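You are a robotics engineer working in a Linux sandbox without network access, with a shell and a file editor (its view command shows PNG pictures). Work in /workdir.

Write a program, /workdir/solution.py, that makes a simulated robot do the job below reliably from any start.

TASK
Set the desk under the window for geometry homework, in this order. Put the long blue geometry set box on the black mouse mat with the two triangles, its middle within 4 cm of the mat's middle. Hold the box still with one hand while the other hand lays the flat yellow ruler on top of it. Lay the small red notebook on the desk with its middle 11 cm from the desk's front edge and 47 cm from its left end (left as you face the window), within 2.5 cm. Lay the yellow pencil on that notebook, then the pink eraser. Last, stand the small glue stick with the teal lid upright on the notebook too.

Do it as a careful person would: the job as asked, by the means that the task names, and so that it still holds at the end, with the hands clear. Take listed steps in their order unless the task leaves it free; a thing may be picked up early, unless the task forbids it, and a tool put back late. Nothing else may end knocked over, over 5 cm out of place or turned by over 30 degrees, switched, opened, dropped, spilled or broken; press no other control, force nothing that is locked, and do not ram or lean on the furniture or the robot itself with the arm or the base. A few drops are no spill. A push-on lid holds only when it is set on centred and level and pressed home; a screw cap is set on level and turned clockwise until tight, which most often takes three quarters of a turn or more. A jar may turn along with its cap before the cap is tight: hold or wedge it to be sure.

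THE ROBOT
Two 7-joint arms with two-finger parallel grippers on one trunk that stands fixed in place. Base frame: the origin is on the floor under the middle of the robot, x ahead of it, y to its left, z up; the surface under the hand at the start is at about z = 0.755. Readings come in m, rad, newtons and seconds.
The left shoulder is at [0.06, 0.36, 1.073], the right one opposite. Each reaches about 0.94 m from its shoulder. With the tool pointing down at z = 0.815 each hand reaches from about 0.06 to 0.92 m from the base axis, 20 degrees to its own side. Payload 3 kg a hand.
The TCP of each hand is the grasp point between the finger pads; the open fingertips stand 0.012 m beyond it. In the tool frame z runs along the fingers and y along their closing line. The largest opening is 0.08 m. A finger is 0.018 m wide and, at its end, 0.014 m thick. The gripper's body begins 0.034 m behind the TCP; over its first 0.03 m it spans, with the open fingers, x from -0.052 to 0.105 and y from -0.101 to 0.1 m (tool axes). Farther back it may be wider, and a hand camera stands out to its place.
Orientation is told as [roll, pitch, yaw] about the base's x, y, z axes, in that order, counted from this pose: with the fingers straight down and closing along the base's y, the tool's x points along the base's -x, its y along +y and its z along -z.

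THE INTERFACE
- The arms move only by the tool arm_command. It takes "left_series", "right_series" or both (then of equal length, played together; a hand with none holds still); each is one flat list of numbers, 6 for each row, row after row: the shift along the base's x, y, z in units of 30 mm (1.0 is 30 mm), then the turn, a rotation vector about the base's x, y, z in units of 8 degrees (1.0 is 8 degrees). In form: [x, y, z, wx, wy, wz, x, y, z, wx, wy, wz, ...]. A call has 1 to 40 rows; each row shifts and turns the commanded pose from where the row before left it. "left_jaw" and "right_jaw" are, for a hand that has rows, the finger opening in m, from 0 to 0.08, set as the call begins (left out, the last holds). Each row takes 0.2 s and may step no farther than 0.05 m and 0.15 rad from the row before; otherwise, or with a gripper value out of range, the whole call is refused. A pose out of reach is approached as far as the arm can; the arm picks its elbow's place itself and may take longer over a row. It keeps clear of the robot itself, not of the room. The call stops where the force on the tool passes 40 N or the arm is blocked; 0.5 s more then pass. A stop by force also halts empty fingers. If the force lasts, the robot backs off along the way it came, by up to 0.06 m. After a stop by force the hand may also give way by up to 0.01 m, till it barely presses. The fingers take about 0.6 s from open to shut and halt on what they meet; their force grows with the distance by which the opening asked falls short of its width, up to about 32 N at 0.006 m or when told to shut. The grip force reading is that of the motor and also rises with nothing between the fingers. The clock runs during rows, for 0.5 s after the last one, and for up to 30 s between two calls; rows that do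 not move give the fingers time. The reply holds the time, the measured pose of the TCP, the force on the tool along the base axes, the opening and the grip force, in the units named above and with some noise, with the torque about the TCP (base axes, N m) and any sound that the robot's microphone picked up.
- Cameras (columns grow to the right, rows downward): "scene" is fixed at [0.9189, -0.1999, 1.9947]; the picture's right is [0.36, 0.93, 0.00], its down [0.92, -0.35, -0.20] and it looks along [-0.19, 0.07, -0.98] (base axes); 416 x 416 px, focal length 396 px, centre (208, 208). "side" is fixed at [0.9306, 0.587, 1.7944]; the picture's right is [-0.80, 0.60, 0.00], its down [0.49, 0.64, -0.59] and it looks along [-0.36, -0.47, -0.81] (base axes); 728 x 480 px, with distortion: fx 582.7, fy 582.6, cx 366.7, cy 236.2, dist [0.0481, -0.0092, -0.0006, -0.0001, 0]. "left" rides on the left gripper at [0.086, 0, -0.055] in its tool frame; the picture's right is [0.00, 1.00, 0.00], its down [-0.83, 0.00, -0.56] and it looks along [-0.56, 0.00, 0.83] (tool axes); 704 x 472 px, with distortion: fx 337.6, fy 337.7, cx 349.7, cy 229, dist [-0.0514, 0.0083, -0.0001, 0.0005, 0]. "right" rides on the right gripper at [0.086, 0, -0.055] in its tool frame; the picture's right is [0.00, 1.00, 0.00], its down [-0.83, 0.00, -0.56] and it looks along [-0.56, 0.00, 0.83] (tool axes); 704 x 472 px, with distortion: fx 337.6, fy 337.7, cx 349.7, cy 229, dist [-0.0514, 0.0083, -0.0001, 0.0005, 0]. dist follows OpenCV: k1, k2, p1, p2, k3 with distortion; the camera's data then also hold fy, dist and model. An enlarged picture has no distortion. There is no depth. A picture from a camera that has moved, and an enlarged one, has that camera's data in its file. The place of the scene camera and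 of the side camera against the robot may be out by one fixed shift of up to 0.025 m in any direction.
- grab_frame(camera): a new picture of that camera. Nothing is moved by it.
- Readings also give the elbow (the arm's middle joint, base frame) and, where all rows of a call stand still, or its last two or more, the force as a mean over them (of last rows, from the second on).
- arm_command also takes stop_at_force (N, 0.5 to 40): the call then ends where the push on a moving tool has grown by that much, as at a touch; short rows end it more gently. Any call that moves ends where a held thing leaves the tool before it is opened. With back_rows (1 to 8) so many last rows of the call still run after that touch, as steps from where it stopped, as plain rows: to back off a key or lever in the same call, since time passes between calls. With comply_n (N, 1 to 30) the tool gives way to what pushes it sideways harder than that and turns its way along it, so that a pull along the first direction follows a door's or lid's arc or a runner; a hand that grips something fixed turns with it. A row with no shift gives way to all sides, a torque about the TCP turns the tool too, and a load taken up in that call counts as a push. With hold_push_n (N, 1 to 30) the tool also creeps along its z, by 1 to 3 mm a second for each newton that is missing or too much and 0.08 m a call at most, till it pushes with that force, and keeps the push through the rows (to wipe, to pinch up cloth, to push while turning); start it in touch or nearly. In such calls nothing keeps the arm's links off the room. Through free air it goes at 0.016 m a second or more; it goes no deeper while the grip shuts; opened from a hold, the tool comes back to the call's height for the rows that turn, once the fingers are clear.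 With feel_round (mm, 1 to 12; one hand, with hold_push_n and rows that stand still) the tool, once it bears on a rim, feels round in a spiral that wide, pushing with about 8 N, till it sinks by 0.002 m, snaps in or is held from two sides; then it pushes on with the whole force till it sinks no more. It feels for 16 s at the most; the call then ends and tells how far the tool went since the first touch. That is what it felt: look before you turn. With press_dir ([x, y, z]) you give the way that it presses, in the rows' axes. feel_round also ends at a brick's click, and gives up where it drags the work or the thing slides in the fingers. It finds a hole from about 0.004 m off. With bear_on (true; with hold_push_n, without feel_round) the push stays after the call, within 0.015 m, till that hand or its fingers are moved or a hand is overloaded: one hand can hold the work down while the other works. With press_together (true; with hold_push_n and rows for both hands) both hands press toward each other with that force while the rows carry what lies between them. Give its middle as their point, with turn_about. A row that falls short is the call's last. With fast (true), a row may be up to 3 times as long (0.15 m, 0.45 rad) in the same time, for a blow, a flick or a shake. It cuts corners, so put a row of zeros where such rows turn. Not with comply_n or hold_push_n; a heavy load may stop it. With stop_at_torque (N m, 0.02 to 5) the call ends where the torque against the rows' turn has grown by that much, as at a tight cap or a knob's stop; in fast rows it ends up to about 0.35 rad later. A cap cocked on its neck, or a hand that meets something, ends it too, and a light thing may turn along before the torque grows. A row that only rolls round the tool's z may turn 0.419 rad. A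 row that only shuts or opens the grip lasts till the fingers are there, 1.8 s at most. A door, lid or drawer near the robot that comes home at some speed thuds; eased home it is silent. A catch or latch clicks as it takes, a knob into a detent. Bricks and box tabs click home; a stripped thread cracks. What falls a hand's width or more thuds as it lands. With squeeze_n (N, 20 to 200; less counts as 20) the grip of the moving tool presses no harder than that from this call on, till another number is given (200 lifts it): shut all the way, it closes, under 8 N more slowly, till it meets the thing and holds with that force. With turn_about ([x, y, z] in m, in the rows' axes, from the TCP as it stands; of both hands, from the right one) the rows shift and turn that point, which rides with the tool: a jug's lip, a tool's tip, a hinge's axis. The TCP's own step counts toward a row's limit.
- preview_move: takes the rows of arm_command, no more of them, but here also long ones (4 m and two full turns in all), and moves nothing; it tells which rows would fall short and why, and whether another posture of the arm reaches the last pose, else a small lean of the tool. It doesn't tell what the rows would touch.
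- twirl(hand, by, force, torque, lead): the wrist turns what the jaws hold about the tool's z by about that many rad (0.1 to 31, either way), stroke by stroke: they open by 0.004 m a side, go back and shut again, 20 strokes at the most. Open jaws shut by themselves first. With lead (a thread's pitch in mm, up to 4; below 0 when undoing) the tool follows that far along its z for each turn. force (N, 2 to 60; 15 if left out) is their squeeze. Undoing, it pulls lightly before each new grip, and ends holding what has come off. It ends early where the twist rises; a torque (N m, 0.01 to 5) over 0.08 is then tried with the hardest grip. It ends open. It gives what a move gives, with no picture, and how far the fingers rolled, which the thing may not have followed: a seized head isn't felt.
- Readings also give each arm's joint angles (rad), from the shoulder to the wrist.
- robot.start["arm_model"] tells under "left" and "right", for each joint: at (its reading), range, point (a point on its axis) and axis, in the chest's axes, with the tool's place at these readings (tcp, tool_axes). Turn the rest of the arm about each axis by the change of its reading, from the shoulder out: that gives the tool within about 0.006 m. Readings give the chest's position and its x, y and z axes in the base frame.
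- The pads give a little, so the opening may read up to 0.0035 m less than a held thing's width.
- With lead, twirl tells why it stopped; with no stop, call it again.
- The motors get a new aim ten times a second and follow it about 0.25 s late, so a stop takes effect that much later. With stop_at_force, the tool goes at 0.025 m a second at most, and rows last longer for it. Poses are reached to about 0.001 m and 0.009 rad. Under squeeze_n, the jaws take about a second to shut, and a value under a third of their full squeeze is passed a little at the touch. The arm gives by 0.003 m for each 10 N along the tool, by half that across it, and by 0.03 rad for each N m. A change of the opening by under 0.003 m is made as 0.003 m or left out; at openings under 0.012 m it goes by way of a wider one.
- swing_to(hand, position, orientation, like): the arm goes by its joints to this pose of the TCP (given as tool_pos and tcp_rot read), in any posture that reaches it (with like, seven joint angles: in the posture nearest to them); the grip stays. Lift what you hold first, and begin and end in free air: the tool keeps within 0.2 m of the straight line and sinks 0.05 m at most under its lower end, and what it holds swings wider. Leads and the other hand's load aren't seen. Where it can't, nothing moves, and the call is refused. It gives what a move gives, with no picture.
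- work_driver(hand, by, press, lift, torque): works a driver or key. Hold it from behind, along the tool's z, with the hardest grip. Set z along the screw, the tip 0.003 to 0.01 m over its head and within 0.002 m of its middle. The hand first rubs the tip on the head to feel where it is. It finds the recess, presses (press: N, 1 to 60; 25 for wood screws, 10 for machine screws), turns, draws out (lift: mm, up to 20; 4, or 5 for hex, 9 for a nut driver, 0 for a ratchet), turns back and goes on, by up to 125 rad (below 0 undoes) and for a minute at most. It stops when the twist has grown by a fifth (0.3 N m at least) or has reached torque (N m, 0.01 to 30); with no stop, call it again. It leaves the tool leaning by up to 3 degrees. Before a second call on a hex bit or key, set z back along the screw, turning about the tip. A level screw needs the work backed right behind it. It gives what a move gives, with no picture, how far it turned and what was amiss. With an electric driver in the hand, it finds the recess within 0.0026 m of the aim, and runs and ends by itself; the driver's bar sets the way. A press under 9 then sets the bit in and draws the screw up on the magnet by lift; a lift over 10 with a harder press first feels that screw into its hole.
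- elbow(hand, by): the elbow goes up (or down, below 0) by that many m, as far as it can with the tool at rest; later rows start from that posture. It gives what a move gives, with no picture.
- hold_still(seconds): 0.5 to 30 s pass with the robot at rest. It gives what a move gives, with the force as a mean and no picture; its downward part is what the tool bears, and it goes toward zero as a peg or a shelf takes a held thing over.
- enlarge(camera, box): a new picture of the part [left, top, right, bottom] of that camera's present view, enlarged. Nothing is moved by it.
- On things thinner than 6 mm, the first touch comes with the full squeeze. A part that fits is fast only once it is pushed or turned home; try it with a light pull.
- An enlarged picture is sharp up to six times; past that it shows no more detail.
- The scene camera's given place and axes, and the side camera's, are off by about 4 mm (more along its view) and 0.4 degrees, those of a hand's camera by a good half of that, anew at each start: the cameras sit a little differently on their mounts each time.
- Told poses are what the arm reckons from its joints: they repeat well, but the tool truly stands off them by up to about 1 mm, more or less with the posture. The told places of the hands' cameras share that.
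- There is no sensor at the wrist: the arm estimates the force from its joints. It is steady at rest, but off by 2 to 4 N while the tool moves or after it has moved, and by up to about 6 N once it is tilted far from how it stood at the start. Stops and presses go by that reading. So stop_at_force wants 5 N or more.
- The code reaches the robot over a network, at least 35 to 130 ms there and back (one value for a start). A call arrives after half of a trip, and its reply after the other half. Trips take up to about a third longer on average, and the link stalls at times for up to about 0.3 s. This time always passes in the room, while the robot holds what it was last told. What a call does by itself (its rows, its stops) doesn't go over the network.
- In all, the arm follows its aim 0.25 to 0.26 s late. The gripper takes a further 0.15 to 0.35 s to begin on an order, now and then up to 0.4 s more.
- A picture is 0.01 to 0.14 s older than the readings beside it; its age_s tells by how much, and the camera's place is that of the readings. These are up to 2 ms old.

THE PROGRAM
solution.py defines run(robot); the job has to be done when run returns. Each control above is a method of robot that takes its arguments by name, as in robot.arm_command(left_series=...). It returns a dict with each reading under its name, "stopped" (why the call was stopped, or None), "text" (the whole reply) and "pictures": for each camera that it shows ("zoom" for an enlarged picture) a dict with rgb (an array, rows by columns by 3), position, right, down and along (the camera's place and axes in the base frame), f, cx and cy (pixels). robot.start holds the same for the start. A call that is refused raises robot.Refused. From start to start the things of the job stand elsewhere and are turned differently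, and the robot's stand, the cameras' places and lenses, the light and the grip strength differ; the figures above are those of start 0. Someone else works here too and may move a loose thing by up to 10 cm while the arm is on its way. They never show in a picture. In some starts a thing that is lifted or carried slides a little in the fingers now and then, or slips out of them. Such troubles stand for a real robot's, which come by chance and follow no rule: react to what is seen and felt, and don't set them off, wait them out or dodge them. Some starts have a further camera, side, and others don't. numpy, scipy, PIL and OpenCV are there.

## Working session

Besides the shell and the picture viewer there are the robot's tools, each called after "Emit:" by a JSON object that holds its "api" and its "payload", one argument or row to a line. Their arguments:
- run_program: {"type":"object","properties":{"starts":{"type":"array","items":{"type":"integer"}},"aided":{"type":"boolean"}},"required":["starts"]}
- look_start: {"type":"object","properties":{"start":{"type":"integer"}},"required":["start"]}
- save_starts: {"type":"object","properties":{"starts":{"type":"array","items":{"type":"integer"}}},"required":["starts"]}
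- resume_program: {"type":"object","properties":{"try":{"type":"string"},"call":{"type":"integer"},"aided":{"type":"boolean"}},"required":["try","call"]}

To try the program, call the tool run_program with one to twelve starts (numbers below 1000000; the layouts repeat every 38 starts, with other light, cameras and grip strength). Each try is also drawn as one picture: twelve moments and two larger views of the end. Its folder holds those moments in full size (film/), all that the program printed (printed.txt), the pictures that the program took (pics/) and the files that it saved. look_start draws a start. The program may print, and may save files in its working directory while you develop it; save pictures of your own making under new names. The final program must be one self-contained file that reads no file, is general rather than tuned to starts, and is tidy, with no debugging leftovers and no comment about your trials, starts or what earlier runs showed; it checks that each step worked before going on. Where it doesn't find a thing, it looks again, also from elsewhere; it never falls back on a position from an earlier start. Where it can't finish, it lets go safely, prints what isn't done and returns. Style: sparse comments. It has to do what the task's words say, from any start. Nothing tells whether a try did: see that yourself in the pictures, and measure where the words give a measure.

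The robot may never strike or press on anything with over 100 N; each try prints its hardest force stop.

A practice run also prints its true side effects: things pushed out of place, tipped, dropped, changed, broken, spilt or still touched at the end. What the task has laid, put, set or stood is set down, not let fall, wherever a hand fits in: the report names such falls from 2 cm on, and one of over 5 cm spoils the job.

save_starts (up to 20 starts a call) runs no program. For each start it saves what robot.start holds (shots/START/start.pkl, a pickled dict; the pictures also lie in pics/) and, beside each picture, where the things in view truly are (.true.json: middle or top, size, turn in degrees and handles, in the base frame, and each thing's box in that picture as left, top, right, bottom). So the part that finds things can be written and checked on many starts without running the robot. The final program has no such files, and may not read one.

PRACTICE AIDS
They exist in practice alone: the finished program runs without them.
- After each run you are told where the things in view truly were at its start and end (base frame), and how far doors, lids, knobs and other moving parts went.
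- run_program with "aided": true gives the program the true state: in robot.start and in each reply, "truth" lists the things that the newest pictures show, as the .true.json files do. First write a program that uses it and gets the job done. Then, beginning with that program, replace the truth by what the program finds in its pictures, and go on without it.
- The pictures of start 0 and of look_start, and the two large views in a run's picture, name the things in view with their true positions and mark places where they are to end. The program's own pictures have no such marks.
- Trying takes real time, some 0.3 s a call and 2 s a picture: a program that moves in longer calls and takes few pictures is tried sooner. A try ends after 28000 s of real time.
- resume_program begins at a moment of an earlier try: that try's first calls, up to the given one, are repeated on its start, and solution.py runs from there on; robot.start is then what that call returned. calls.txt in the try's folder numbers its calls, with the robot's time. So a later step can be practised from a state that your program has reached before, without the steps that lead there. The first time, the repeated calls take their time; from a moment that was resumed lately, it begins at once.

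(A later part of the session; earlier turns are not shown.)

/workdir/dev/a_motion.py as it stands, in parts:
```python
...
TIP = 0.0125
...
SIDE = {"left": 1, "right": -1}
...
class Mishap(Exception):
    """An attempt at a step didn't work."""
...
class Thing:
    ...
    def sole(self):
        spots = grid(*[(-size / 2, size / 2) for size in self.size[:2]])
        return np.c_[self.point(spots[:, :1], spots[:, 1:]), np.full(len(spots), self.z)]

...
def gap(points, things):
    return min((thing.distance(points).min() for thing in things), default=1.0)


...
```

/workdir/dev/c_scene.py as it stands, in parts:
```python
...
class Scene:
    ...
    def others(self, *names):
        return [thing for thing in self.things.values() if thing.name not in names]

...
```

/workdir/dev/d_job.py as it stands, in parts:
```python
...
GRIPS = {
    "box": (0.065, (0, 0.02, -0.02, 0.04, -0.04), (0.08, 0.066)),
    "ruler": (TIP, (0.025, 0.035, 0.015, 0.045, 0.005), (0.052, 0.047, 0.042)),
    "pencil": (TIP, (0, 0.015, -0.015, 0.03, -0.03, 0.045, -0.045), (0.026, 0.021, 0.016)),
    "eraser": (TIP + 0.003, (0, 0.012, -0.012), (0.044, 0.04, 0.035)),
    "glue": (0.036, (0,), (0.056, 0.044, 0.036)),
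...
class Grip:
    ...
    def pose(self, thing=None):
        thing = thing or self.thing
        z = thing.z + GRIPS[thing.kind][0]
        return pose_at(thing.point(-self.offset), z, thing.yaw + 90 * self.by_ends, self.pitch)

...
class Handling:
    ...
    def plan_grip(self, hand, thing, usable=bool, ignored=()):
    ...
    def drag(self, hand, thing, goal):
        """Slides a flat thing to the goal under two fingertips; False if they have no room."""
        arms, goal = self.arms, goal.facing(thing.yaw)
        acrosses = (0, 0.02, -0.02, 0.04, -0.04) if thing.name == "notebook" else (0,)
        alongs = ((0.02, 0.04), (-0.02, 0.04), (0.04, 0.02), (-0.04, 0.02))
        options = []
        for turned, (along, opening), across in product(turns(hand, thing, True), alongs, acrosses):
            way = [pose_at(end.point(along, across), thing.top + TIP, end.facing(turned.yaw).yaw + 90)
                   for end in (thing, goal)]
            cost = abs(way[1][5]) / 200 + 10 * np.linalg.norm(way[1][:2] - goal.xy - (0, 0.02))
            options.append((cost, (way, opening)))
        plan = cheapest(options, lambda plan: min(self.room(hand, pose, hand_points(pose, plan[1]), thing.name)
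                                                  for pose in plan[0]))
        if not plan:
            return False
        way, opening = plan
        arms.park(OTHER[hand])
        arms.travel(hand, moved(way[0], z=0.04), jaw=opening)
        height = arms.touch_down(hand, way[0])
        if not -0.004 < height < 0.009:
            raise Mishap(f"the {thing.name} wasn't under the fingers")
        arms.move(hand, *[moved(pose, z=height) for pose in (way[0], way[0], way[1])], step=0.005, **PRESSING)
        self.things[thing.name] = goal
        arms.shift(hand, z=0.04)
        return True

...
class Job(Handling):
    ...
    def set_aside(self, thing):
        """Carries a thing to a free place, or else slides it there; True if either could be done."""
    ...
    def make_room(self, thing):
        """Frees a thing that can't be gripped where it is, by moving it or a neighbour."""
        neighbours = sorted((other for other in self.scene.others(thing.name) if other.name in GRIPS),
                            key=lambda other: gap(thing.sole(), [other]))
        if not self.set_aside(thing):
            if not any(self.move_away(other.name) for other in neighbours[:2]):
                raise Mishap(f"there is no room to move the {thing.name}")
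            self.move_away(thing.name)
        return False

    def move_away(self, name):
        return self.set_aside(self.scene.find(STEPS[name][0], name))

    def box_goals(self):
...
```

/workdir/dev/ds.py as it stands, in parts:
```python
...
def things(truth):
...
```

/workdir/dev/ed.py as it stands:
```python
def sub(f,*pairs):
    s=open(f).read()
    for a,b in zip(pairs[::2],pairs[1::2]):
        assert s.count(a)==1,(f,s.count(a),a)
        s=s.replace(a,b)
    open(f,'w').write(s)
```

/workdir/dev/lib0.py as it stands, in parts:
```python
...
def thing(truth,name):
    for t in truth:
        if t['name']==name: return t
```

```bash
cd /workdir/dev && cat a_motion.py c_scene.py; cat sab_drop.py; cat mk.sh
```

```text
"""Sets the desk for geometry homework with two arms and their hand cameras.

A pose is [x, y, z, roll, pitch, yaw], in metres and degrees, in the base frame.
"""
from dataclasses import dataclass, replace
from itertools import product

import cv2
import numpy as np
from scipy.spatial.transform import Rotation

DESK_Z = 0.755
TRAVEL_Z = 0.93
TIP = 0.0125
OTHER = {"left": "right", "right": "left"}
SIDE = {"left": 1, "right": -1}
YAW_RANGE = {"left": (-190, 65), "right": (-65, 190)}
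SIZES = {
    "mat": (0.25, 0.2, 0.003),
    "pile": (0.244, 0.24, 0.048),
    "case": (0.1, 0.085, 0.05),
    "box": (0.22, 0.05, 0.085),
    "notebook": (0.139, 0.097, 0.013),
    "ruler": (0.16, 0.034, 0.003),
    "pencil": (0.18, 0.008, 0.007),
    "eraser": (0.06, 0.026, 0.018),
    "glue": (0.026, 0.026, 0.062),
}
FALLEN_GLUE = (0.062, 0.026, 0.026)


class Mishap(Exception):
    """An attempt at a step didn't work."""


def heading(yaw):
    return np.array([np.cos(np.radians(yaw)), np.sin(np.radians(yaw))])


def wrap(angle, period=360):
    return (angle + period / 2) % period - period / 2


def grid(*spans, step=0.008):
    axes = [np.linspace(a, b, int(np.ceil(abs(b - a) / step)) + 1) for a, b in spans]
    return np.stack(np.meshgrid(*axes), -1).reshape(-1, len(spans))


@dataclass
class Thing:
    """A cuboid, or a cylinder if it is as wide as long, with its middle at xy, its foot at z and its length along yaw.

    With a tilt, its forward end is raised by that angle about the middle of its foot.
    """
    name: str
    xy: np.ndarray
    yaw: float
    z: float
    size: tuple
    tilt: float = 0

    @property
    def top(self):
        return self.z + self.size[2]

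    @property
    def round(self):
        return self.size[0] == self.size[1]

    @property
    def kind(self):
        return "fallen glue" if self.size == FALLEN_GLUE else self.name

    def facing(self, yaw, period=180):
        return replace(self, yaw=yaw + wrap(self.yaw - yaw, period))

    def point(self, along=0, across=0):
        return self.xy + along * heading(self.yaw) + across * heading(self.yaw + 90)

    def local(self, xy):
        return (xy - self.xy) @ np.array([heading(self.yaw), heading(self.yaw + 90)]).T

    def covers(self, xy, margin=0):
        return bool((np.abs(self.local(xy)) < np.array(self.size[:2]) / 2 - margin).all())

    def area(self, margin=0):
        corners = self.corners()[:, :2]
        return np.array([corners.min(axis=0) - margin, corners.max(axis=0) + margin])

    def corners(self):
        plan = heading(np.arange(0, 360, 30)).T if self.round else np.array([(1, 1), (-1, 1), (-1, -1), (1, -1)])
        run, rise = heading(self.tilt)
        return np.array([[*self.point(along * run, across), z + along * rise]
                         for z in (self.z, self.top) for along, across in plan * self.size[:2] / 2])

    def sole(self):
        spots = grid(*[(-size / 2, size / 2) for size in self.size[:2]])
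        return np.c_[self.point(spots[:, :1], spots[:, 1:]), np.full(len(spots), self.z)]

    def distance(self, points):
        """Signed distance of points from the surface."""
        local = np.c_[self.local(points[:, :2]), points[:, 2] - (self.z + self.top) / 2]
        out = np.abs(local) - np.array(self.size) / 2
        return np.linalg.norm(np.maximum(out, 0), axis=1) + np.minimum(out.max(axis=1), 0)


def gap(points, things):
    return min((thing.distance(points).min() for thing in things), default=1.0)


def pose_at(xy, z, yaw=0, pitch=0, roll=0):
    return np.array([xy[0], xy[1], z, roll, pitch, yaw], float)


def moved(pose, x=0, y=0, z=0):
    return pose + [x, y, z, 0, 0, 0]


def at_height(pose, z):
    return moved(pose, z=z - pose[2])


def tool_axes(pose):
    return Rotation.from_euler("xyz", pose[3:], degrees=True).as_matrix() * [-1, 1, -1]


def between(way, step, turn):
    poses = [way[0]]
    for goal in way[1:]:
        change = goal - poses[-1]
        count = np.ceil(max(np.linalg.norm(change[:3]) / step, np.abs(change[3:]).sum() / turn, 1))
        poses.extend(np.linspace(poses[-1], goal, int(count) + 1)[1:])
    return np.array(poses)


HAND_BODY = np.vstack([grid((-0.04, 0.04), (-0.102, 0.102), (-0.034, -0.034)),
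                       grid((-0.052, 0.105), (-0.035, 0.035), (-0.034, -0.034))])
FINGER = np.vstack([grid((-0.009, 0.009), (0, 0.014), (-0.012, 0.012), step=0.005),
                    grid((-0.011, 0.011), (0.005, 0.035), (-0.03, -0.03))])


def hand_points(pose, opening):
    finger = FINGER + [0, opening / 2, 0]
    return np.vstack([HAND_BODY, finger, finger * [1, -1, 1]]) @ tool_axes(pose).T + pose[:3]


def spare_reach(hand, pose):
    along = tool_axes(pose)[:, 2]
    wrist = pose[:3] - 0.207 * along - (0.06, 0.36 * SIDE[hand], 1.073)
    axial = wrist @ along
    return 0.71 - np.hypot(np.linalg.norm(wrist - axial * along) - 0.088, axial)


def reaches(hand, pose):
    return spare_reach(hand, pose) > 0 and YAW_RANGE[hand][0] <= pose[5] <= YAW_RANGE[hand][1]


def drawn_in(hand, pose):
    """The pose, brought toward the shoulder as far as the arm needs."""
    while spare_reach(hand, pose) < 0.008:
        pose = moved(pose, *0.005 * ((0.06, 0.36 * SIDE[hand]) - pose[:2]))
    return pose


class Arms:
    """Moves the hands through poses and keeps track of the commanded ones."""

    def __init__(self, robot):
        self.robot = robot
        self.reply = robot.start
        self.aim = {hand: np.zeros(6) for hand in SIDE}
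        self.aim = {hand: self.pose(hand) for hand in SIDE}

    def pose(self, hand):
        angles = np.degrees(self.reply[hand + "_tcp_rot"])
        aim = self.aim[hand][3:]
        return np.r_[self.reply[hand + "_tool_pos"], aim + wrap(angles - aim)]

    def width(self, hand):
        return self.reply[hand + "_width"]

    def look(self, hand):
        return View(self.robot.grab_frame(camera=hand)["pictures"][hand], self.width(hand))

    def try_move(self, hand, *way, jaw=None, step=0.04, rest=0, **options):
        """True if the hand got to the end of the way."""
        poses = between([self.aim[hand], *way] + [way[-1]] * rest, step, 8)
        turns = Rotation.from_euler("xyz", poses[:, 3:], degrees=True)
        rows = np.c_[np.diff(poses[:, :3], axis=0) / 0.03, (turns[1:] * turns[:-1].inv()).as_rotvec(degrees=True) / 8]
        if jaw is not None:
            options.update({hand + "_jaw": float(np.clip(jaw, 0, 0.08)), "squeeze_n": 20})
        for first in range(0, len(rows), 40):
            options[hand + "_series"] = rows[first:first + 40].ravel().tolist()
            self.reply = self.robot.arm_command(**options)
            self.aim[hand] = poses[min(first + 40, len(rows))].copy()
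            error = self.pose(hand) - self.aim[hand]
            short = self.reply["stopped"] or np.linalg.norm(error[:3]) > 0.008 or np.abs(error[3:]).max() > 3
            self.aim[hand] += error * (np.abs(error) > [0.0018, 0.0018, 0 if short else 0.0025, 0.7, 0.7, 0.7])
            if short:
                return False
        return True

    def move(self, hand, *way, **options):
        if not self.try_move(hand, *way, **options):
            raise Mishap(f"the {hand} hand was stopped: {self.reply['stopped'] or 'it fell short'}")

    def shift(self, hand, x=0, y=0, z=0, **options):
        self.move(hand, moved(self.aim[hand], x, y, z), **options)

    def jaws(self, hand, opening):
        self.try_move(hand, self.aim[hand], jaw=opening, rest=6)
        return self.width(hand)

    def touch_down(self, hand, goal, beyond=0.005, force=6):
        """Sinks to the goal and a little beyond, or till something bears; gives the height over the goal."""
        start = self.aim[hand][2] - 0.001
        heights = np.arange(goal[2] - beyond, min(goal[2] + 0.004, start), 0.0015)[::-1]
        self.try_move(hand, *(at_height(goal, z) for z in (start, *heights)), step=0.003, stop_at_force=force)
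        return self.aim[hand][2] - goal[2]

    def travel(self, hand, goal, **options):
        """Takes an empty hand to the goal, over all that is on the desk."""
        here = self.aim[hand]
        way = [drawn_in(hand, at_height(pose, max(pose[2], TRAVEL_Z))) for pose in (here, goal)]
        self.move(hand, *way, goal, **options)

    def park(self, hand):
        rest = pose_at((0.36, 0.48 * SIDE[hand]), 1.05)
        if np.linalg.norm(self.aim[hand] - rest) > 0.01:
            self.travel(hand, rest)


# What each thing may lie on, other than the desk.
BASES = {
    "case": ("pile",),
    "box": ("mat",),
    "notebook": ("mat", "pile"),
    "ruler": ("mat", "box", "notebook"),
    "pencil": ("mat", "notebook"),
    "eraser": ("mat", "notebook"),
    "glue": ("mat", "notebook"),
}
# A hand, its place from the desk's front left corner, and its yaw.
VIEWPOINTS = [
    ("left", (0.15, -0.17), 0),
    ("left", (0.12, -0.53), 0),
    ("right", (0.15, -0.93), 0),
    ("right", (0.24, -0.7), 0),
    ("right", (0.25, -1.0), 90),
    ("right", (0.25, -0.7), 90),
    ("left", (0.22, -0.45), -90),
    ("left", (0.22, -0.15), -90),
]


class Scene:
    """What the hand cameras have told of the desk and of the things on it."""

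    def __init__(self, arms):
        self.arms = arms
        self.things = {}
        self.corner = None

    def view(self, hand, xy, z, yaw=0):
        self.arms.park(OTHER[hand])
        self.arms.travel(hand, drawn_in(hand, pose_at(xy, z, yaw, 15)), jaw=0.08)
        return self.arms.look(hand)

    def view_desk(self, hand, place, yaw):
        return self.view(hand, self.corner + place, 1.1, yaw)

    def measure_desk(self):
        for place in ((0.44, 0.15), (0.33, 0.2), (0.58, 0.15), (0.44, 0.3)):
            view = self.view("left", place, 1.12)
            front = view.desk_edge(np.arange(0.15, 0.8, 0.001), np.arange(-0.15, 0.35, 0.002), 0)
            for y in (0.42, 0.52, 0.32) if front else ():
                view = self.view("left", (front + 0.12, y), 1.1)
                left = view.desk_edge(front + np.arange(0.012, 0.06, 0.002), np.arange(0.85, 0.2, -0.001), 1)
                front_here = left and view.desk_edge(
                    front + np.arange(-0.04, 0.04, 0.001), np.arange(left - 0.45, left, 0.002), 0)
                if front_here:
                    # The top's rounded rim shows a little short of its true edge.
                    self.corner = np.array([front_here - 0.002, left + 0.002])
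                    return
        raise Mishap("the desk's corner wasn't found")

    def survey(self):
        self.measure_desk()
        best = {}
        for viewpoint in VIEWPOINTS[:3]:
            view = self.view_desk(*viewpoint)
            for name in SIZES:
                thing, quality = self.spot(view, name)
                if quality > best.get(name, 0.85):
                    self.things[name], best[name] = thing, quality
        for name in ("mat", "pile", "glue"):
            if name not in self.things:
                self.find("left", name)

    def others(self, *names):
        return [thing for thing in self.things.values() if thing.name not in names]

    def named(self, *names):
        return [self.things[name] for name in names if name in self.things]

    def bases(self, name):
        return self.named(*BASES.get(name, ()))

    def settled(self, thing):
        """The thing at the height of what is under it."""
        floor = max([DESK_Z] + [base.top for base in self.bases(thing.name) if base.covers(thing.xy)])
        return thing if thing.tilt else replace(thing, z=floor)

    def guesses(self, view, name, area):
        """Where and how a thing may lie within an area, by a first glance at the picture."""
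        flat = Thing(name, None, 0, DESK_Z, SIZES[name])
        ways = [(flat, area)]
        ways += [(replace(flat, z=base.top), base.area()) for base in self.bases(name) if base.name != "mat"]
        if name == "glue":
            ways += [(replace(thing, size=FALLEN_GLUE), part) for thing, part in ways]
        pile = self.things.get("pile")
        for tilt in (22, 32) if pile and name == "notebook" else ():
            ways.append((replace(flat, z=DESK_Z + flat.size[0] / 2 * heading(tilt)[1], tilt=tilt), pile.area(0.07)))
        for thing, part in ways:
            part = part.clip(*area)
            for guess in view.candidates(thing, part) if (part[0] < part[1]).all() else ():
                yield guess.facing(np.angle((pile.xy - guess.xy) @ [1, 1j], deg=True)) if guess.tilt else guess

    def is_possible(self, view, thing):
        if abs(self.settled(thing).z - thing.z) > 0.005:
            return False
        if thing.name == "case":
            return thing.z > DESK_Z
        # The window is mirrored in the strip of desk behind the mat.
        if thing.name == "eraser":
            return thing.xy[0] < self.corner[0] + 0.395
        for pile in self.named("pile"):
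            if thing.tilt:
                return pile.covers(thing.point(0.08)) and not pile.covers(thing.xy, 0.005)
            if thing.name == "notebook" and thing.z < pile.top - 0.01:
                return gap(thing.sole() + (0, 0, 0.02), [pile]) > -0.003
            # The workbooks have yellow stripes on their covers.
            if FACES[thing.kind][0] == "yellow":
                line_of_sight = np.linspace([*thing.xy, thing.top], view.origin, 60)
                return not pile.covers(thing.xy) and gap(line_of_sight, [pile]) > 0
        return True

    def sighting(self, view, guess):
        """A guess fitted to the picture, and its fit as a share of what counts."""
        thing, quality = view.fit(guess)
        quality *= self.is_possible(view, thing) / FACES[thing.kind][2]
        if thing.kind == "fallen glue":
            ends = np.array([[*thing.point(end), thing.top - 0.004] for end in (0.026, -0.026)])
            lid, foot = view.shows("teal", ends)
            return replace(thing, yaw=thing.yaw + 180 * (foot > lid)), quality * abs(lid - foot)
        # The mat has a yellow line on it, but a bent one.
        if thing.name == "pencil":
            spine = np.linspace([*thing.point(-0.07), thing.top], [*thing.point(0.07), thing.top], 30)
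            return thing, quality * ramp(view.shows("yellow", spine - (0, 0, 0.003)).mean(), 0.55, 0.85)
        return thing, quality

    def spot(self, view, name, around=None):
        """The best sighting of a thing in a picture."""
        area = self.corner + np.array([(-0.02, -1.17), (0.45, 0)])
        if around is not None:
            area = (around + np.array([[-0.15], [0.15]])).clip(*area)
        sightings = [self.sighting(view, guess) for guess in [*self.guesses(view, name, area), *self.named(name)]]
        thing, quality = max(sightings, key=lambda pair: pair[1], default=(None, 0))
        return thing and view.fit(self.settled(thing))[0], quality

    def inspect(self, hand, name):
        """Looks from close by at the place where a thing was seen; True if it is there or near."""
        for yaw in (0, -60 * SIDE[hand]):
            for _ in range(3):
                last = self.things[name]
                place = np.array([min(last.xy[0] - 0.01, self.corner[0] + 0.3), last.xy[1]])
                view = self.view(hand, place, max(last.top + 0.2, 0.97), yaw)
                thing, quality = self.spot(view, name, last.xy)
                if quality < 1:
                    break
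                self.things[name] = thing
                if np.linalg.norm(thing.xy - last.xy) < 0.04:
                    self.note_neighbours(view, thing)
                    if abs(self.settled(thing).z - thing.z) < 0.002:
                        return True
        return False

    def note_neighbours(self, view, thing):
        for name in SIZES:
            last = self.things.get(name)
            # Seen from the side, the box hides too much of the mat.
            if name == thing.name or name == "mat" and thing.name != "box":
                continue
            if last:
                if np.linalg.norm(last.xy - thing.xy) > 0.25:
                    continue
                other, quality = self.sighting(view, last)
                if quality > 1 and np.linalg.norm(other.xy - last.xy) < 0.008:
                    continue
            other, quality = self.spot(view, name, (last or thing).xy)
            if quality > 1.1:
                self.things[name] = other

    def find(self, hand, name):
        if name in self.things and self.inspect(hand, name):
            return self.things[name]
        for viewpoint in sorted(VIEWPOINTS, key=lambda viewpoint: (viewpoint[2] != 0, viewpoint[0] != hand)):
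            thing, quality = self.spot(self.view_desk(*viewpoint), name)
            if quality > 0.85:
                self.things[name] = thing
                if self.inspect(hand, name):
                    return self.things[name]
        self.things.pop(name, None)
        raise Mishap(f"the {name} wasn't found")

_CASES = {  # box start x,y -> list of (thing, ref, along, across, dyaw, on_top)
 (0.644, -0.491): [('ruler', 'box', -0.03, 0.0, 45, 1), ('pencil', 'notebook', 0, 0.056, 0, 0)],      # 25
 (0.667, -0.53): [('ruler', 'box', -0.01, 0.008, 8, 1), ('eraser', 'notebook', -0.09, 0, 90, 0)],      # 32
 (0.685, -0.539): [('ruler', 'pencil', 0, 0.028, 0, 0), ('eraser', 'notebook', -0.068, -0.01, 0, 1)],     # 35
 (0.637, -0.505): [('ruler', 'pencil', 0, 0.0, 35, 1), ('pencil', 'notebook', -0.07, 0, 20, 1)],      # 29
 (0.651, -0.495): [('ruler', 'box', -0.02, 0.062, 0, 0), ('eraser', 'notebook', 0, 0.02, 10, 1)],      # 21
 (0.691, -0.241): [('ruler', 'pencil', 0.02, 0.004, 3, 1), ('glue', 'notebook', 0.03, -0.067, 0, 0)],      # 23
}
_old_set_down = Job.set_down
def _sab_set_down(self, grip, goal, rise):
    todo = [c for c in self._cases if c[0] == goal.name]
    if not todo: return _old_set_down(self, grip, goal, rise)
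    c = todo[0]; self._cases.remove(c); ref = self.things[c[1]].facing(90)
    bad = replace(goal, xy=ref.point(c[2], c[3]), yaw=ref.yaw + c[4], z=ref.top if c[5] else DESK_Z + .003 * (c[1] == 'box')).facing(goal.yaw)
    pose = moved(grip.pose(bad), z=.017 if goal.name != 'glue' and not (c[1] == 'box' and not c[5]) else .003 if goal.name == 'glue' else .06)
    if goal.name == 'ruler' and not (c[1] == 'box' and c[5]): self.release('left'); self.loaded = 'right'; self.arms.park('left')
    here = self.arms.aim[grip.hand]; z = max(here[2], pose[2] + .04)
    self.arms.move(grip.hand, at_height(here, z), at_height(pose, z), pose, step=.015)
    self.arms.jaws(grip.hand, self.arms.width(grip.hand) + .01); self.loaded = None
    self.things[goal.name] = replace(self.things[goal.name], xy=pose[:2].copy())
    raise Mishap('SAB %s' % (c,))
Job.set_down = _sab_set_down
_old_init = Job.__init__
def _sab_init(self, robot):
    _old_init(self, robot)
    b = [t for t in robot.start['truth'] if t['name'] == 'geometry set box'][0]['centre']
    self._cases = list(min(_CASES.items(), key=lambda kv: np.hypot(kv[0][0] - b[0], kv[0][1] - b[1]))[1])
Job.__init__ = _sab_init
#!/bin/bash
cd /workdir/dev
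if [ "$1" = final ]; then cat a_motion.py b_vision.py c_scene.py d_job.py > ../solution.py; else cat a_motion.py b_vision.py c_scene.py d_job.py dbg.py $1 > ../solution.py; fi
python -c "import ast;ast.parse(open('/workdir/solution.py').read())"; wc -l ../solution.py
```

```bash
cd /workdir && sed -n 255,298p runs/020_start21/log.txt | cut -c1-240; ls runs/020_start21; tail -30 runs/020_start21/printed.txt | cut -c1-200
```

```text
 375.5    truth pencil [0.538, -0.124, 0.758] -> [0.516, 0.054, 0.772] yaw -89.0 tilt 0
 375.5 pic 36 look_pencil right
 375.5      spot pencil [0.517, 0.065] 91 z0.768 err [1.0, 11.0] dz 0 q 0.85 x1.64
 375.5 == done pencil
 375.5 == step eraser 0
 379.3    view/travel right [0.7121, -0.266, 0.9728] [0.0, 15.0, 1.0] F [-0.1, -0.3, 0.7] w 0.0793 0.1 
 379.3 pic 37 look_eraser right
 379.3      spot eraser [0.722, -0.267] 90 z0.755 err [1.0, 2.0] dz 0 q 1.00 x1.47
 379.3      spot ruler [0.726, -0.11] 90 z0.843 err [2.0, -19.0] dz 0 q 0.38 x0.79
 379.3 grip (90, 0, 0, 0.044, 0.039)
 385.6    pick/travel right [0.7225, -0.2662, 0.8128] [0.0, 0.0, 90.0] F [0.8, 0.0, 1.4] w 0.0445 0.1 
 385.6 pic 38 near_eraser right
 385.6      near eraser [0.72, -0.266] 90 z0.755 err [-1.0, 3.0] dz 0 q 0.82 shift [1.3 1.9]
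 385.6 pic 39 near_eraser right
 385.6      near eraser [0.72, -0.265] 90 z0.755 err [-1.0, 4.0] dz 0 q 0.91 shift [0.9 0. ]
 389.8    pick/touch_down right [0.7198, -0.2657, 0.7692] [0.0, 0.0, 90.0] F [0.7, -0.4, 1.3] w 0.0445 0.0 
 393.0    clasp/jaws right [0.7198, -0.2658, 0.7692] [0.0, 0.0, 90.0] F [0.7, -0.7, 1.2] w 0.0239 18.0 
 400.4    put_on_notebook/transfer right [0.5277, 0.0674, 0.7999] [0.0, 0.0, 101.0] F [-0.6, -1.0, 0.8] w 0.0239 18.1 
 402.9    transfer/jaws right [0.5278, 0.0671, 0.7996] [0.0, 0.0, 101.0] F [-0.3, -0.7, 1.1] w 0.0339 0.0 
 402.9 !! Trying again: SAB ('eraser', 'notebook', 0, 0.02, 10, 1).
 405.1    let_go/jaws right [0.5278, 0.0671, 0.7996] [0.0, 0.0, 101.0] F [-0.3, -0.8, 0.9] w 0.0499 0.0 
 407.3    see_to/let_go right [0.5275, 0.0667, 0.9288] [0.0, 0.0, 101.0] F [0.0, 0.5, 0.1] w 0.0499 0.1 
 407.3 == step eraser 1
 411.7    view/travel right [0.5173, 0.0668, 0.9727] [0.0, 15.0, 0.0] F [0.2, -0.7, -0.2] w 0.08 0.1 
 411.7    truth box [0.724, -0.067, 0.8] -> [0.703, 0.008, 0.8] yaw 76.0 tilt 0
 411.7    truth mat [0.721, -0.07, 0.756] -> [0.7, 0.001, 0.756] yaw -103.0 tilt 0
 411.7    truth ruler [0.724, -0.091, 0.844] -> [0.696, -0.015, 0.844] yaw 75.0 tilt 0
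 411.7    truth pencil [0.516, 0.054, 0.772] -> [0.508, 0.054, 0.772] yaw -91.0 tilt 0
 411.7    truth eraser [0.721, -0.269, 0.764] -> [0.529, 0.064, 0.781] yaw 102.0 tilt 17
 411.7    truth glue [0.66, 0.13, 0.78] -> [0.664, 0.15, 0.78] yaw -90.0 tilt 0
 411.7 pic 40 look_eraser right
 411.7      spot eraser [0.53, 0.066] 102 z0.768 err [1.0, 2.0] dz 0 q 0.99 x1.45
 411.7      spot ruler [0.81, -0.013] 75 z0.758 err [114.0, 2.0] dz -85 q 0.42 x0.88
 411.7      spot pencil [0.509, 0.064] 89 z0.768 err [1.0, 10.0] dz 0 q 0.90 x1.73
 411.7 grip None
 411.7 grip None
 411.7 !! make_room eraser
 411.7 !! set_aside eraser
 411.7 grip None
 411.7 grip None
 414.5    view/travel right [0.5, 0.0655, 0.9743] [0.0, 15.0, 0.0] F [-0.4, 0.1, 0.5] w 0.08 0.1 
 414.5 pic 41 look_eraser right
 414.5      spot pencil [0.509, 0.065] 89 z0.768 err [1.0, 11.0] dz 0 q 0.88 x1.70
 414.5 !! set_aside pencil
calls.txt
data.pkl
film
film.png
log.txt
pics
printed.txt
solution.py
Trying again: SAB ('ruler', 'box', -0.02, 0.062, 0, 0).
Trying again: SAB ('eraser', 'notebook', 0, 0.02, 10, 1).
Trying again: the glue slipped out.
The desk is set.
```

```bash
cd /workdir && grep -nE "truth|drag|== |!!" runs/020_start25/log.txt | cut -c1-200 | tail -70; cat dev/dbg.py
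```

```text
135: 188.2    drag/travel left [0.5902, 0.3859, 0.868] [-0.0, 0.0, 2.0] F [0.0, 0.7, 0.0] w 0.04 0.0 
136: 192.4    drag/touch_down left [0.59, 0.3855, 0.8284] [-0.0, 0.0, 2.0] F [-1.5, 0.5, 0.6] w 0.04 0.1  STOP row 17 (left hand): touch; the commanded pose now l err [0.0, -0.001, 0.005, -0.172, 0.22
137: 197.6    lay_notebook/drag left [0.5994, 0.2834, 0.8281] [0.0, -0.0, 0.0] F [-0.3, 3.0, 5.5] w 0.0402 0.4 
138: 198.6    lay_notebook/drag left [0.5986, 0.2825, 0.8647] [-0.0, 0.0, 0.0] F [1.0, 0.2, -0.4] w 0.04 0.1  DRIFT [0.0002, -0.0014, -0.0037, -0.1146, 0.0, 0.2292]
139: 198.6 == step notebook 1
141: 200.4    truth notebook [0.61, 0.368, 0.81] -> [0.619, 0.266, 0.81] yaw -1.0 tilt 0
158: 236.6 == step notebook 2
161: 244.4    truth notebook [0.619, 0.266, 0.81] -> [0.593, 0.069, 0.762] yaw 0.0 tilt 0
166: 244.4 == done notebook
167: 244.4 == step pencil 0
182: 273.3 !! Trying again: SAB ('pencil', 'notebook', 0, 0.056, 0, 0).
185: 278.0 == step pencil 1
187: 282.4    truth pencil [0.62, -0.12, 0.758] -> [0.537, 0.06, 0.758] yaw -90.0 tilt 0
192: 282.4 !! make_room pencil
193: 282.4 !! set_aside pencil
202: 291.5 !! set_aside glue
217: 328.9    truth glue [0.71, 0.13, 0.78] -> [0.535, -0.15, 0.78] yaw -95.0 tilt 0
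220: 328.9 !! set_aside pencil
223: 328.9 == step pencil 2
229: 331.1 !! make_room pencil
230: 331.1 !! set_aside pencil
237: 341.3 !! set_aside glue
254: 372.8 !! set_aside pencil
257: 372.8 == step pencil 3
263: 375.0 !! make_room pencil
264: 375.0 !! set_aside pencil
271: 385.1 !! set_aside glue
288: 417.0 !! set_aside pencil
291: 417.0 == step pencil 4
297: 419.3 !! make_room pencil
298: 419.3 !! set_aside pencil
305: 429.4 !! set_aside glue
322: 461.4 !! set_aside pencil
325: 461.4 == step pencil 5
331: 463.6 !! make_room pencil
332: 463.6 !! set_aside pencil
339: 473.4 !! set_aside glue
356: 505.4 !! set_aside pencil
359: 505.4 == step pencil 6
365: 507.6 !! make_room pencil
366: 507.6 !! set_aside pencil
373: 517.5 !! set_aside glue
390: 549.0 !! set_aside pencil
393: 549.0 == step pencil 7
399: 551.2 !! make_room pencil
400: 551.2 !! set_aside pencil
407: 561.0 !! set_aside glue
424: 592.8 !! set_aside pencil
427: 592.8 == step pencil 8
433: 594.9 !! make_room pencil
434: 594.9 !! set_aside pencil
441: 604.9 !! set_aside glue
458: 637.0 !! set_aside pencil
461: 637.0 == step pencil 9
467: 639.1 !! make_room pencil
468: 639.1 !! set_aside pencil
475: 649.3 !! set_aside glue
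490: 681.0    truth glue [0.534, -0.148, 0.78] -> [0.537, -0.149, 0.78] yaw -178.0 tilt 0
493: 681.0 !! set_aside pencil
496: 681.0 == step pencil 10
502: 683.1 !! make_room pencil
503: 683.1 !! set_aside pencil
510: 693.0 !! set_aside glue
527: 724.5 !! set_aside pencil
530: 724.5 == step pencil 11
536: 726.7 !! make_room pencil
537: 726.7 !! set_aside pencil
544: 736.5 !! set_aside glue
561: 768.1 !! set_aside pencil
565: 773.1 !! Not done: the pencil on the notebook, the eraser on the notebook, the glue stick on the notebook.


import builtins, pickle, sys, time, traceback
np.set_printoptions(suppress=True, linewidth=200)
_LOG = open('log.txt', 'w'); _DATA = []; _T = {}; _J = []
_NAMES = {'box': 'geometry set box', 'mat': 'mouse mat', 'ruler': 'ruler', 'notebook': 'notebook', 'pencil': 'pencil', 'eraser': 'big pink eraser', 'glue': 'glue stick', 'case': 'earphone case', 'pile': 'workbook'}
def _log(*a): builtins.print('%6.1f' % (_J[0].arms.reply['clock'] if _J else 0), *a, file=_LOG, flush=True)
def print(*a): _log('!!', *a); builtins.print(*a)
def _stack(): return [f.name for f in traceback.extract_stack() if not f.name.startswith(('_', '<'))]
def _truth(truth):
    for n, m in _NAMES.items():
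        c = [t for t in truth or [] if t['name'] == m]
        if c:
            t = max(c, key=lambda t: t['centre'][2])
            if n in _T and (np.linalg.norm(np.subtract(t['centre'], _T[n]['centre'])) > .003 or abs(t['tilt'] - _T[n]['tilt']) > 2):
                _log('   truth', n, _T[n]['centre'], '->', t['centre'], 'yaw', t['yaw'], 'tilt', t['tilt'])
            _T[n] = t
_STEP = ['survey']
def _look(self, hand):
    r = self.robot.grab_frame(camera=hand); p = dict(r['pictures'][hand]); _truth(r.get('truth'))
    p['png'] = cv2.imencode('.png', p.pop('rgb'))[1]; st = _stack()
    tag = 'near_' + _STEP[0] if 'pick' in st else 'look_' + _STEP[0] if 'inspect' in st else 'held' if 'check_before_edge' in st else 's0' if 'measure_desk' in st else 's1'
    _log('pic', len(_DATA), tag, hand)
    _DATA.append(dict(tag=tag, cam=hand, pic=p, truth=r.get('truth'), w=self.width(hand), poses={h: self.pose(h) for h in SIDE}))
    return View(r['pictures'][hand], self.width(hand))
Arms.look = _look
def _wrapm(cls, name, after=None, before=None):
    old = getattr(cls, name)
    def _new(self, *a, **k):
        if before: before(self, *a, **k)
        r = old(self, *a, **k)
        if after: after(self, r, *a, **k)
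        return r
    setattr(cls, name, _new)
def _moved(self, ok, hand, *way, **k):
    st = [s for s in _stack() if s not in ('move', 'try_move', 'shift')][-2:]; r = self.reply
    extra = '' if ok else ' STOP ' + str(r['stopped'])[:110] + ' err ' + str(np.round(self.pose(hand) - way[-1], 3).tolist())
    odd = [l for l in r['text'].split('\n') if l and not l.startswith(('left_', 'right_', 'chest', 'clock', 'left j', 'right j', 'stopped in'))]
    if odd: extra += ' ODD ' + str(odd)[:300]
    if ok and np.linalg.norm((self.pose(hand) - way[-1])[:3]) > .0025: extra += ' DRIFT ' + str(np.round(self.pose(hand) - way[-1], 4).tolist())
    extra = extra.replace('the force on the tool changed by as much as was asked', 'touch').replace('stopped in ', '')
    _log('  ', '/'.join(st), hand, np.round(self.pose(hand), 4)[:3].tolist(), np.round(self.pose(hand)[3:]).tolist(), 'F', r[hand + '_wrist_force'], 'w', r[hand + '_width'], r[hand + '_finger_force'], extra)
_wrapm(Arms, 'try_move', _moved)
def _desc(t):
    if t is None: return 'None'
    s = f'{t.kind} {np.round(t.xy, 3).tolist()} {t.yaw:.0f} z{t.z:.3f}' + f' tilt{t.tilt}' * bool(t.tilt)
    if t.name in _T:
        u = _T[t.name]; s += f" err {np.round((t.xy - u['centre'][:2]) * 1e3).tolist()} dz {(t.z - u['foot_top_z'][0]) * 1e3:.0f}"
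    return s
_wrapm(Scene, 'spot', lambda s, r, v, n, *a: r[1] > .5 and _log('     spot', _desc(r[0]), 'q %.2f' % (r[1] * FACES[r[0].kind][2]), 'x%.2f' % r[1]))
_wrapm(Scene, 'measure_desk', lambda s, r: _log('corner', s.corner))
_wrapm(Job, 'see_to', lambda s, r, n: r and _log('== done', n), lambda s, n: (_STEP.__setitem__(0, n), _log('== step', n, s.tries[n])))
for _n in ('set_aside', 'make_room'): _wrapm(Job, _n, None, lambda s, t, _n=_n: _log('!! ' + _n, t.name))
_wrapm(Job, 'plan_grip', lambda s, g, h, t, *a, **k: _log('grip', g and (round(g.thing.yaw), g.offset, g.pitch, g.opening, round(float(s.room(h, g.pose(), hand_points(g.pose(), g.opening), t.name)), 3))))
_wrapm(View, 'fit', lambda s, r, t, **k: k and _log('     near', _desc(r[0]), 'q %.2f' % r[1], 'shift', np.round(t.local(r[0].xy) * 1e3, 1)))
_wrapm(Job, '__init__', lambda s, r, robot: _J.append(s))
#SAB
_run = run
def run(robot):
    try: _run(robot)
    except Exception: print(traceback.format_exc()[-900:])
    finally: pickle.dump(_DATA, open('data.pkl', 'wb'))
```

```bash
cd /workdir/dev && python - <<'E'
from ed import sub
sub('d_job.py',
'''    "pencil": (TIP, (0, 0.015, -0.015, 0.03, -0.03, 0.045, -0.045), (0.026, 0.021, 0.016)),''',
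'''    "pencil": (TIP, (0, 0.02, -0.02, 0.04, -0.04, 0.06, -0.06), (0.026, 0.021, 0.016)),''',
'''if thing.name == "notebook" else (0,)
''','''if thing.name == "notebook" else (0, 0.006, -0.006)
''',
'''        neighbours = sorted((other for other in self.scene.others(thing.name) if other.name in GRIPS),
                            key=lambda other: gap(thing.sole(), [other]))
        if not self.set_aside(thing):
            if not any(self.move_away(other.name) for other in neighbours[:2]):
                raise Mishap(f"there is no room to move the {thing.name}")
            self.move_away(thing.name)
        return False
''',
'''        if not self.set_aside(thing):
            loose = [other.name for other in self.scene.others(thing.name) if other.name in GRIPS]
            nearest = sorted(loose, key=lambda name: gap(thing.sole(), [self.things[name]]))[:2]
            in_the_way = any(self.plan_grip(hand, thing, ignored=nearest) for hand in SIDE)
            if not (in_the_way and any(map(self.move_away, nearest))):
                raise Mishap(f"there is no room to move the {thing.name}")
            self.move_away(thing.name)
        return False
''')
sub('sab_drop.py', "z = max(here[2], pose[2] + .04)", "z = max(here[2], pose[2] + .04, .89)")
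E
./mk.sh sab_drop.py; cat sm.sh
```

```text
1227 ../solution.py
#!/bin/bash
# short view of logs
for d in /workdir/runs/$1*; do echo "#### $(basename $d)"; grep -n "!!\|ODD\|DRIFT\|STOP" $d/log.txt | grep -v "touch_down.*touch;" | cut -c1-${2:-260}; done
```

Emit:
{"api": "run_program", "payload": {
  "starts": [25,21,29],
  "aided": true
}}

```text
start 25: the program ran to its end; ended at 472 s after 186 calls; force stops 0; side effects: none; picture: runs/021_start25/film.png
truly, at the start (base frame, m): geometry set box middle [0.644, -0.491, 0.797], turned 105.0 degrees; mouse mat middle [0.77, -0.07, 0.756], turned -90.0 degrees; ruler middle [0.539, 0.003, 0.756], turned 74.0 degrees; notebook middle [0.61, 0.368, 0.81], turned 1.0 degrees; window desk top [0.79, -0.05, 0.755], turned -90.0 degrees; pencil middle [0.62, -0.12, 0.758], turned -90.0 degrees; big pink eraser middle [0.756, -0.509, 0.764], turned -104.0 degrees; glue stick middle [0.71, 0.13, 0.78], turned -90.0 degrees; workbook middle [0.649, 0.363, 0.798], turned -83.0 degrees; glue stick lid middle [0.71, 0.13, 0.812], turned -90.0 degrees; workbook middle [0.647, 0.367, 0.789], turned -84.0 degrees; workbook middle [0.652, 0.363, 0.781], turned -90.0 degrees; workbook middle [0.65, 0.367, 0.774], turned -86.0 degrees; workbook middle [0.653, 0.365, 0.767], turned -86.0 degrees; workbook middle [0.652, 0.364, 0.759], turned -83.0 degrees; earphone case middle [0.72, 0.365, 0.828], turned -85.0 degrees
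truly, at the end (base frame, m): geometry set box middle [0.769, -0.071, 0.8], turned 90.0 degrees; mouse mat middle [0.77, -0.07, 0.756], turned -90.0 degrees; ruler middle [0.768, -0.096, 0.844], turned 90.0 degrees; notebook middle [0.595, 0.068, 0.762], turned 1.0 degrees; window desk top [0.79, -0.05, 0.755], turned -90.0 degrees; pencil middle [0.564, 0.061, 0.772], turned -88.0 degrees; big pink eraser middle [0.614, 0.042, 0.777], turned -89.0 degrees; glue stick middle [0.605, 0.101, 0.794], turned -101.0 degrees; pen middle [0.55, -0.51, 0.759], turned -90.0 degrees; workbook middle [0.649, 0.362, 0.798], turned -83.0 degrees; workbook middle [0.647, 0.367, 0.789], turned -84.0 degrees; workbook middle [0.652, 0.362, 0.781], turned -90.0 degrees; workbook middle [0.65, 0.366, 0.774], turned -86.0 degrees; workbook middle [0.653, 0.365, 0.767], turned -86.0 degrees; workbook middle [0.652, 0.364, 0.759], turned -83.0 degrees; earphone case middle [0.72, 0.365, 0.828], turned -85.0 degrees
truly, parts that move: desk lamp head turns from 0 (shut) to 50 (open) degrees: 0.1 at the start, 0.1 to 0.1 on the way, 0.1 at the end; monitor power key slides from 0 (shut) to 2 (open) mm: -0 at the start, -0 to -0 on the way, -0 at the end; grey laptop lid turns from 0 (shut) to 110 (open) degrees: -0 at the start, -0 to -0 on the way, -0 at the end; desk lamp key slides from 0 (shut) to 2 (open) mm: -0 at the start, -0 to -0 on the way, -0 at the end
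Trying again: SAB ('ruler', 'box', -0.03, 0.0, 45, 1).
Trying again: SAB ('pencil', 'notebook', 0, 0.056, 0, 0).
The desk is set.

start 21: the program ran to its end; ended at 623 s after 250 calls; force stops 0; side effects: none; picture: runs/021_start21/film.png
truly, at the start (base frame, m): geometry set box middle [0.651, -0.495, 0.797], turned 108.0 degrees; mouse mat middle [0.72, -0.07, 0.756], turned -90.0 degrees; ruler middle [0.491, 0.059, 0.756], turned 79.0 degrees; notebook middle [0.56, 0.368, 0.81], turned 1.0 degrees; window desk top [0.74, -0.05, 0.755], turned -90.0 degrees; pencil middle [0.538, -0.124, 0.758], turned -142.0 degrees; big pink eraser middle [0.721, -0.269, 0.764], turned 89.0 degrees; glue stick middle [0.66, 0.13, 0.78], turned -90.0 degrees; glue stick lid middle [0.66, 0.13, 0.812], turned -90.0 degrees; earphone case middle [0.67, 0.365, 0.828], turned -85.0 degrees; desk lamp head middle [0.895, 0.112, 1.247], turned to 0.1 degrees (shut 0.0, open 50.0); workbook middle [0.599, 0.363, 0.798], turned -83.0 degrees; workbook middle [0.597, 0.367, 0.789], turned -84.0 degrees; workbook middle [0.602, 0.362, 0.781], turned -90.0 degrees; workbook middle [0.6, 0.366, 0.774], turned -86.0 degrees; workbook middle [0.603, 0.365, 0.767], turned -86.0 degrees
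truly, at the end (base frame, m): geometry set box middle [0.726, -0.074, 0.8], turned 90.0 degrees; mouse mat middle [0.721, -0.07, 0.756], turned -90.0 degrees; ruler middle [0.726, -0.098, 0.844], turned 90.0 degrees; notebook middle [0.545, 0.067, 0.762], turned -1.0 degrees; window desk top [0.74, -0.05, 0.755], turned -90.0 degrees; pencil middle [0.518, 0.055, 0.772], turned -90.0 degrees; big pink eraser middle [0.575, 0.034, 0.781], turned 90.0 degrees; glue stick middle [0.561, 0.103, 0.794], turned -96.0 degrees; pen middle [0.5, -0.51, 0.759], turned -90.0 degrees; workbook middle [0.599, 0.362, 0.798], turned -83.0 degrees; workbook middle [0.597, 0.367, 0.789], turned -84.0 degrees; workbook middle [0.602, 0.362, 0.781], turned -90.0 degrees; workbook middle [0.6, 0.366, 0.774], turned -86.0 degrees; workbook middle [0.603, 0.365, 0.767], turned -86.0 degrees; workbook middle [0.602, 0.363, 0.759], turned -83.0 degrees; earphone case middle [0.67, 0.365, 0.828], turned -85.0 degrees
truly, parts that move: desk lamp head turns from 0 (shut) to 50 (open) degrees: 0.1 at the start, 0.1 to 0.1 on the way, 0.1 at the end; monitor power key slides from 0 (shut) to 2 (open) mm: -0 at the start, -0 to -0 on the way, -0 at the end; grey laptop lid turns from 0 (shut) to 110 (open) degrees: -0 at the start, -0 to -0 on the way, -0 at the end; desk lamp key slides from 0 (shut) to 2 (open) mm: -0 at the start, -0 to -0 on the way, -0 at the end; hand fan rotor turns from 0 (shut) to 360 (open) degrees: -0 at the start, -0 to -0 on the way, -0 at the end
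Trying again: SAB ('ruler', 'box', -0.02, 0.062, 0, 0).
Trying again: the ruler may have moved.
Trying again: SAB ('eraser', 'notebook', 0, 0.02, 10, 1).
The desk is set.

start 29: the program ran to its end; ended at 427 s after 166 calls; force stops 0; side effects: none; picture: runs/021_start29/film.png
truly, at the start (base frame, m): geometry set box middle [0.637, -0.505, 0.797], turned 83.0 degrees; mouse mat middle [0.77, -0.12, 0.756], turned -90.0 degrees; ruler middle [0.572, 0.015, 0.756], turned -11.0 degrees; notebook middle [0.61, 0.318, 0.81], turned 1.0 degrees; window desk top [0.79, -0.1, 0.755], turned -90.0 degrees; pencil middle [0.62, -0.17, 0.758], turned -90.0 degrees; big pink eraser middle [0.787, -0.373, 0.764], turned 41.0 degrees; glue stick middle [0.71, 0.08, 0.78], turned -90.0 degrees; workbook middle [0.649, 0.313, 0.798], turned -83.0 degrees; earphone case middle [0.72, 0.315, 0.828], turned -85.0 degrees; workbook middle [0.647, 0.317, 0.789], turned -84.0 degrees; workbook middle [0.652, 0.312, 0.781], turned -90.0 degrees; workbook middle [0.65, 0.316, 0.774], turned -86.0 degrees; workbook middle [0.653, 0.315, 0.767], turned -86.0 degrees; workbook middle [0.652, 0.313, 0.759], turned -83.0 degrees; glue stick lid middle [0.71, 0.08, 0.812], turned -90.0 degrees
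truly, at the end (base frame, m): geometry set box middle [0.769, -0.117, 0.8], turned 91.0 degrees; mouse mat middle [0.77, -0.121, 0.756], turned -90.0 degrees; ruler middle [0.766, -0.159, 0.844], turned -90.0 degrees; notebook middle [0.594, 0.019, 0.762], turned 0.0 degrees; window desk top [0.79, -0.1, 0.755], turned -90.0 degrees; pencil middle [0.562, -0.001, 0.772], turned -90.0 degrees; big pink eraser middle [0.614, -0.002, 0.777], turned 89.0 degrees; glue stick middle [0.606, 0.055, 0.794], turned -103.0 degrees; pen middle [0.55, -0.56, 0.759], turned -90.0 degrees; workbook middle [0.649, 0.312, 0.798], turned -83.0 degrees; workbook middle [0.647, 0.317, 0.789], turned -84.0 degrees; workbook middle [0.652, 0.312, 0.781], turned -90.0 degrees; workbook middle [0.65, 0.316, 0.774], turned -86.0 degrees; workbook middle [0.653, 0.315, 0.767], turned -86.0 degrees; workbook middle [0.652, 0.313, 0.759], turned -83.0 degrees
truly, parts that move: desk lamp head turns from 0 (shut) to 50 (open) degrees: 0.1 at the start, 0.1 to 0.1 on the way, 0.1 at the end; monitor power key slides from 0 (shut) to 2 (open) mm: -0 at the start, -0 to -0 on the way, -0 at the end; grey laptop lid turns from 0 (shut) to 110 (open) degrees: -0 at the start, -0 to -0 on the way, -0 at the end; desk lamp key slides from 0 (shut) to 2 (open) mm: -0 at the start, -0 to -0 on the way, -0 at the end; hand fan rotor turns from 0 (shut) to 360 (open) degrees: -0 at the start, -0 to -0 on the way, -0 at the end
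Trying again: SAB ('ruler', 'pencil', 0, 0.0, 35, 1).
Trying again: the ruler may have moved.
Trying again: SAB ('pencil', 'notebook', -0.07, 0, 20, 1).
The desk is set.
```

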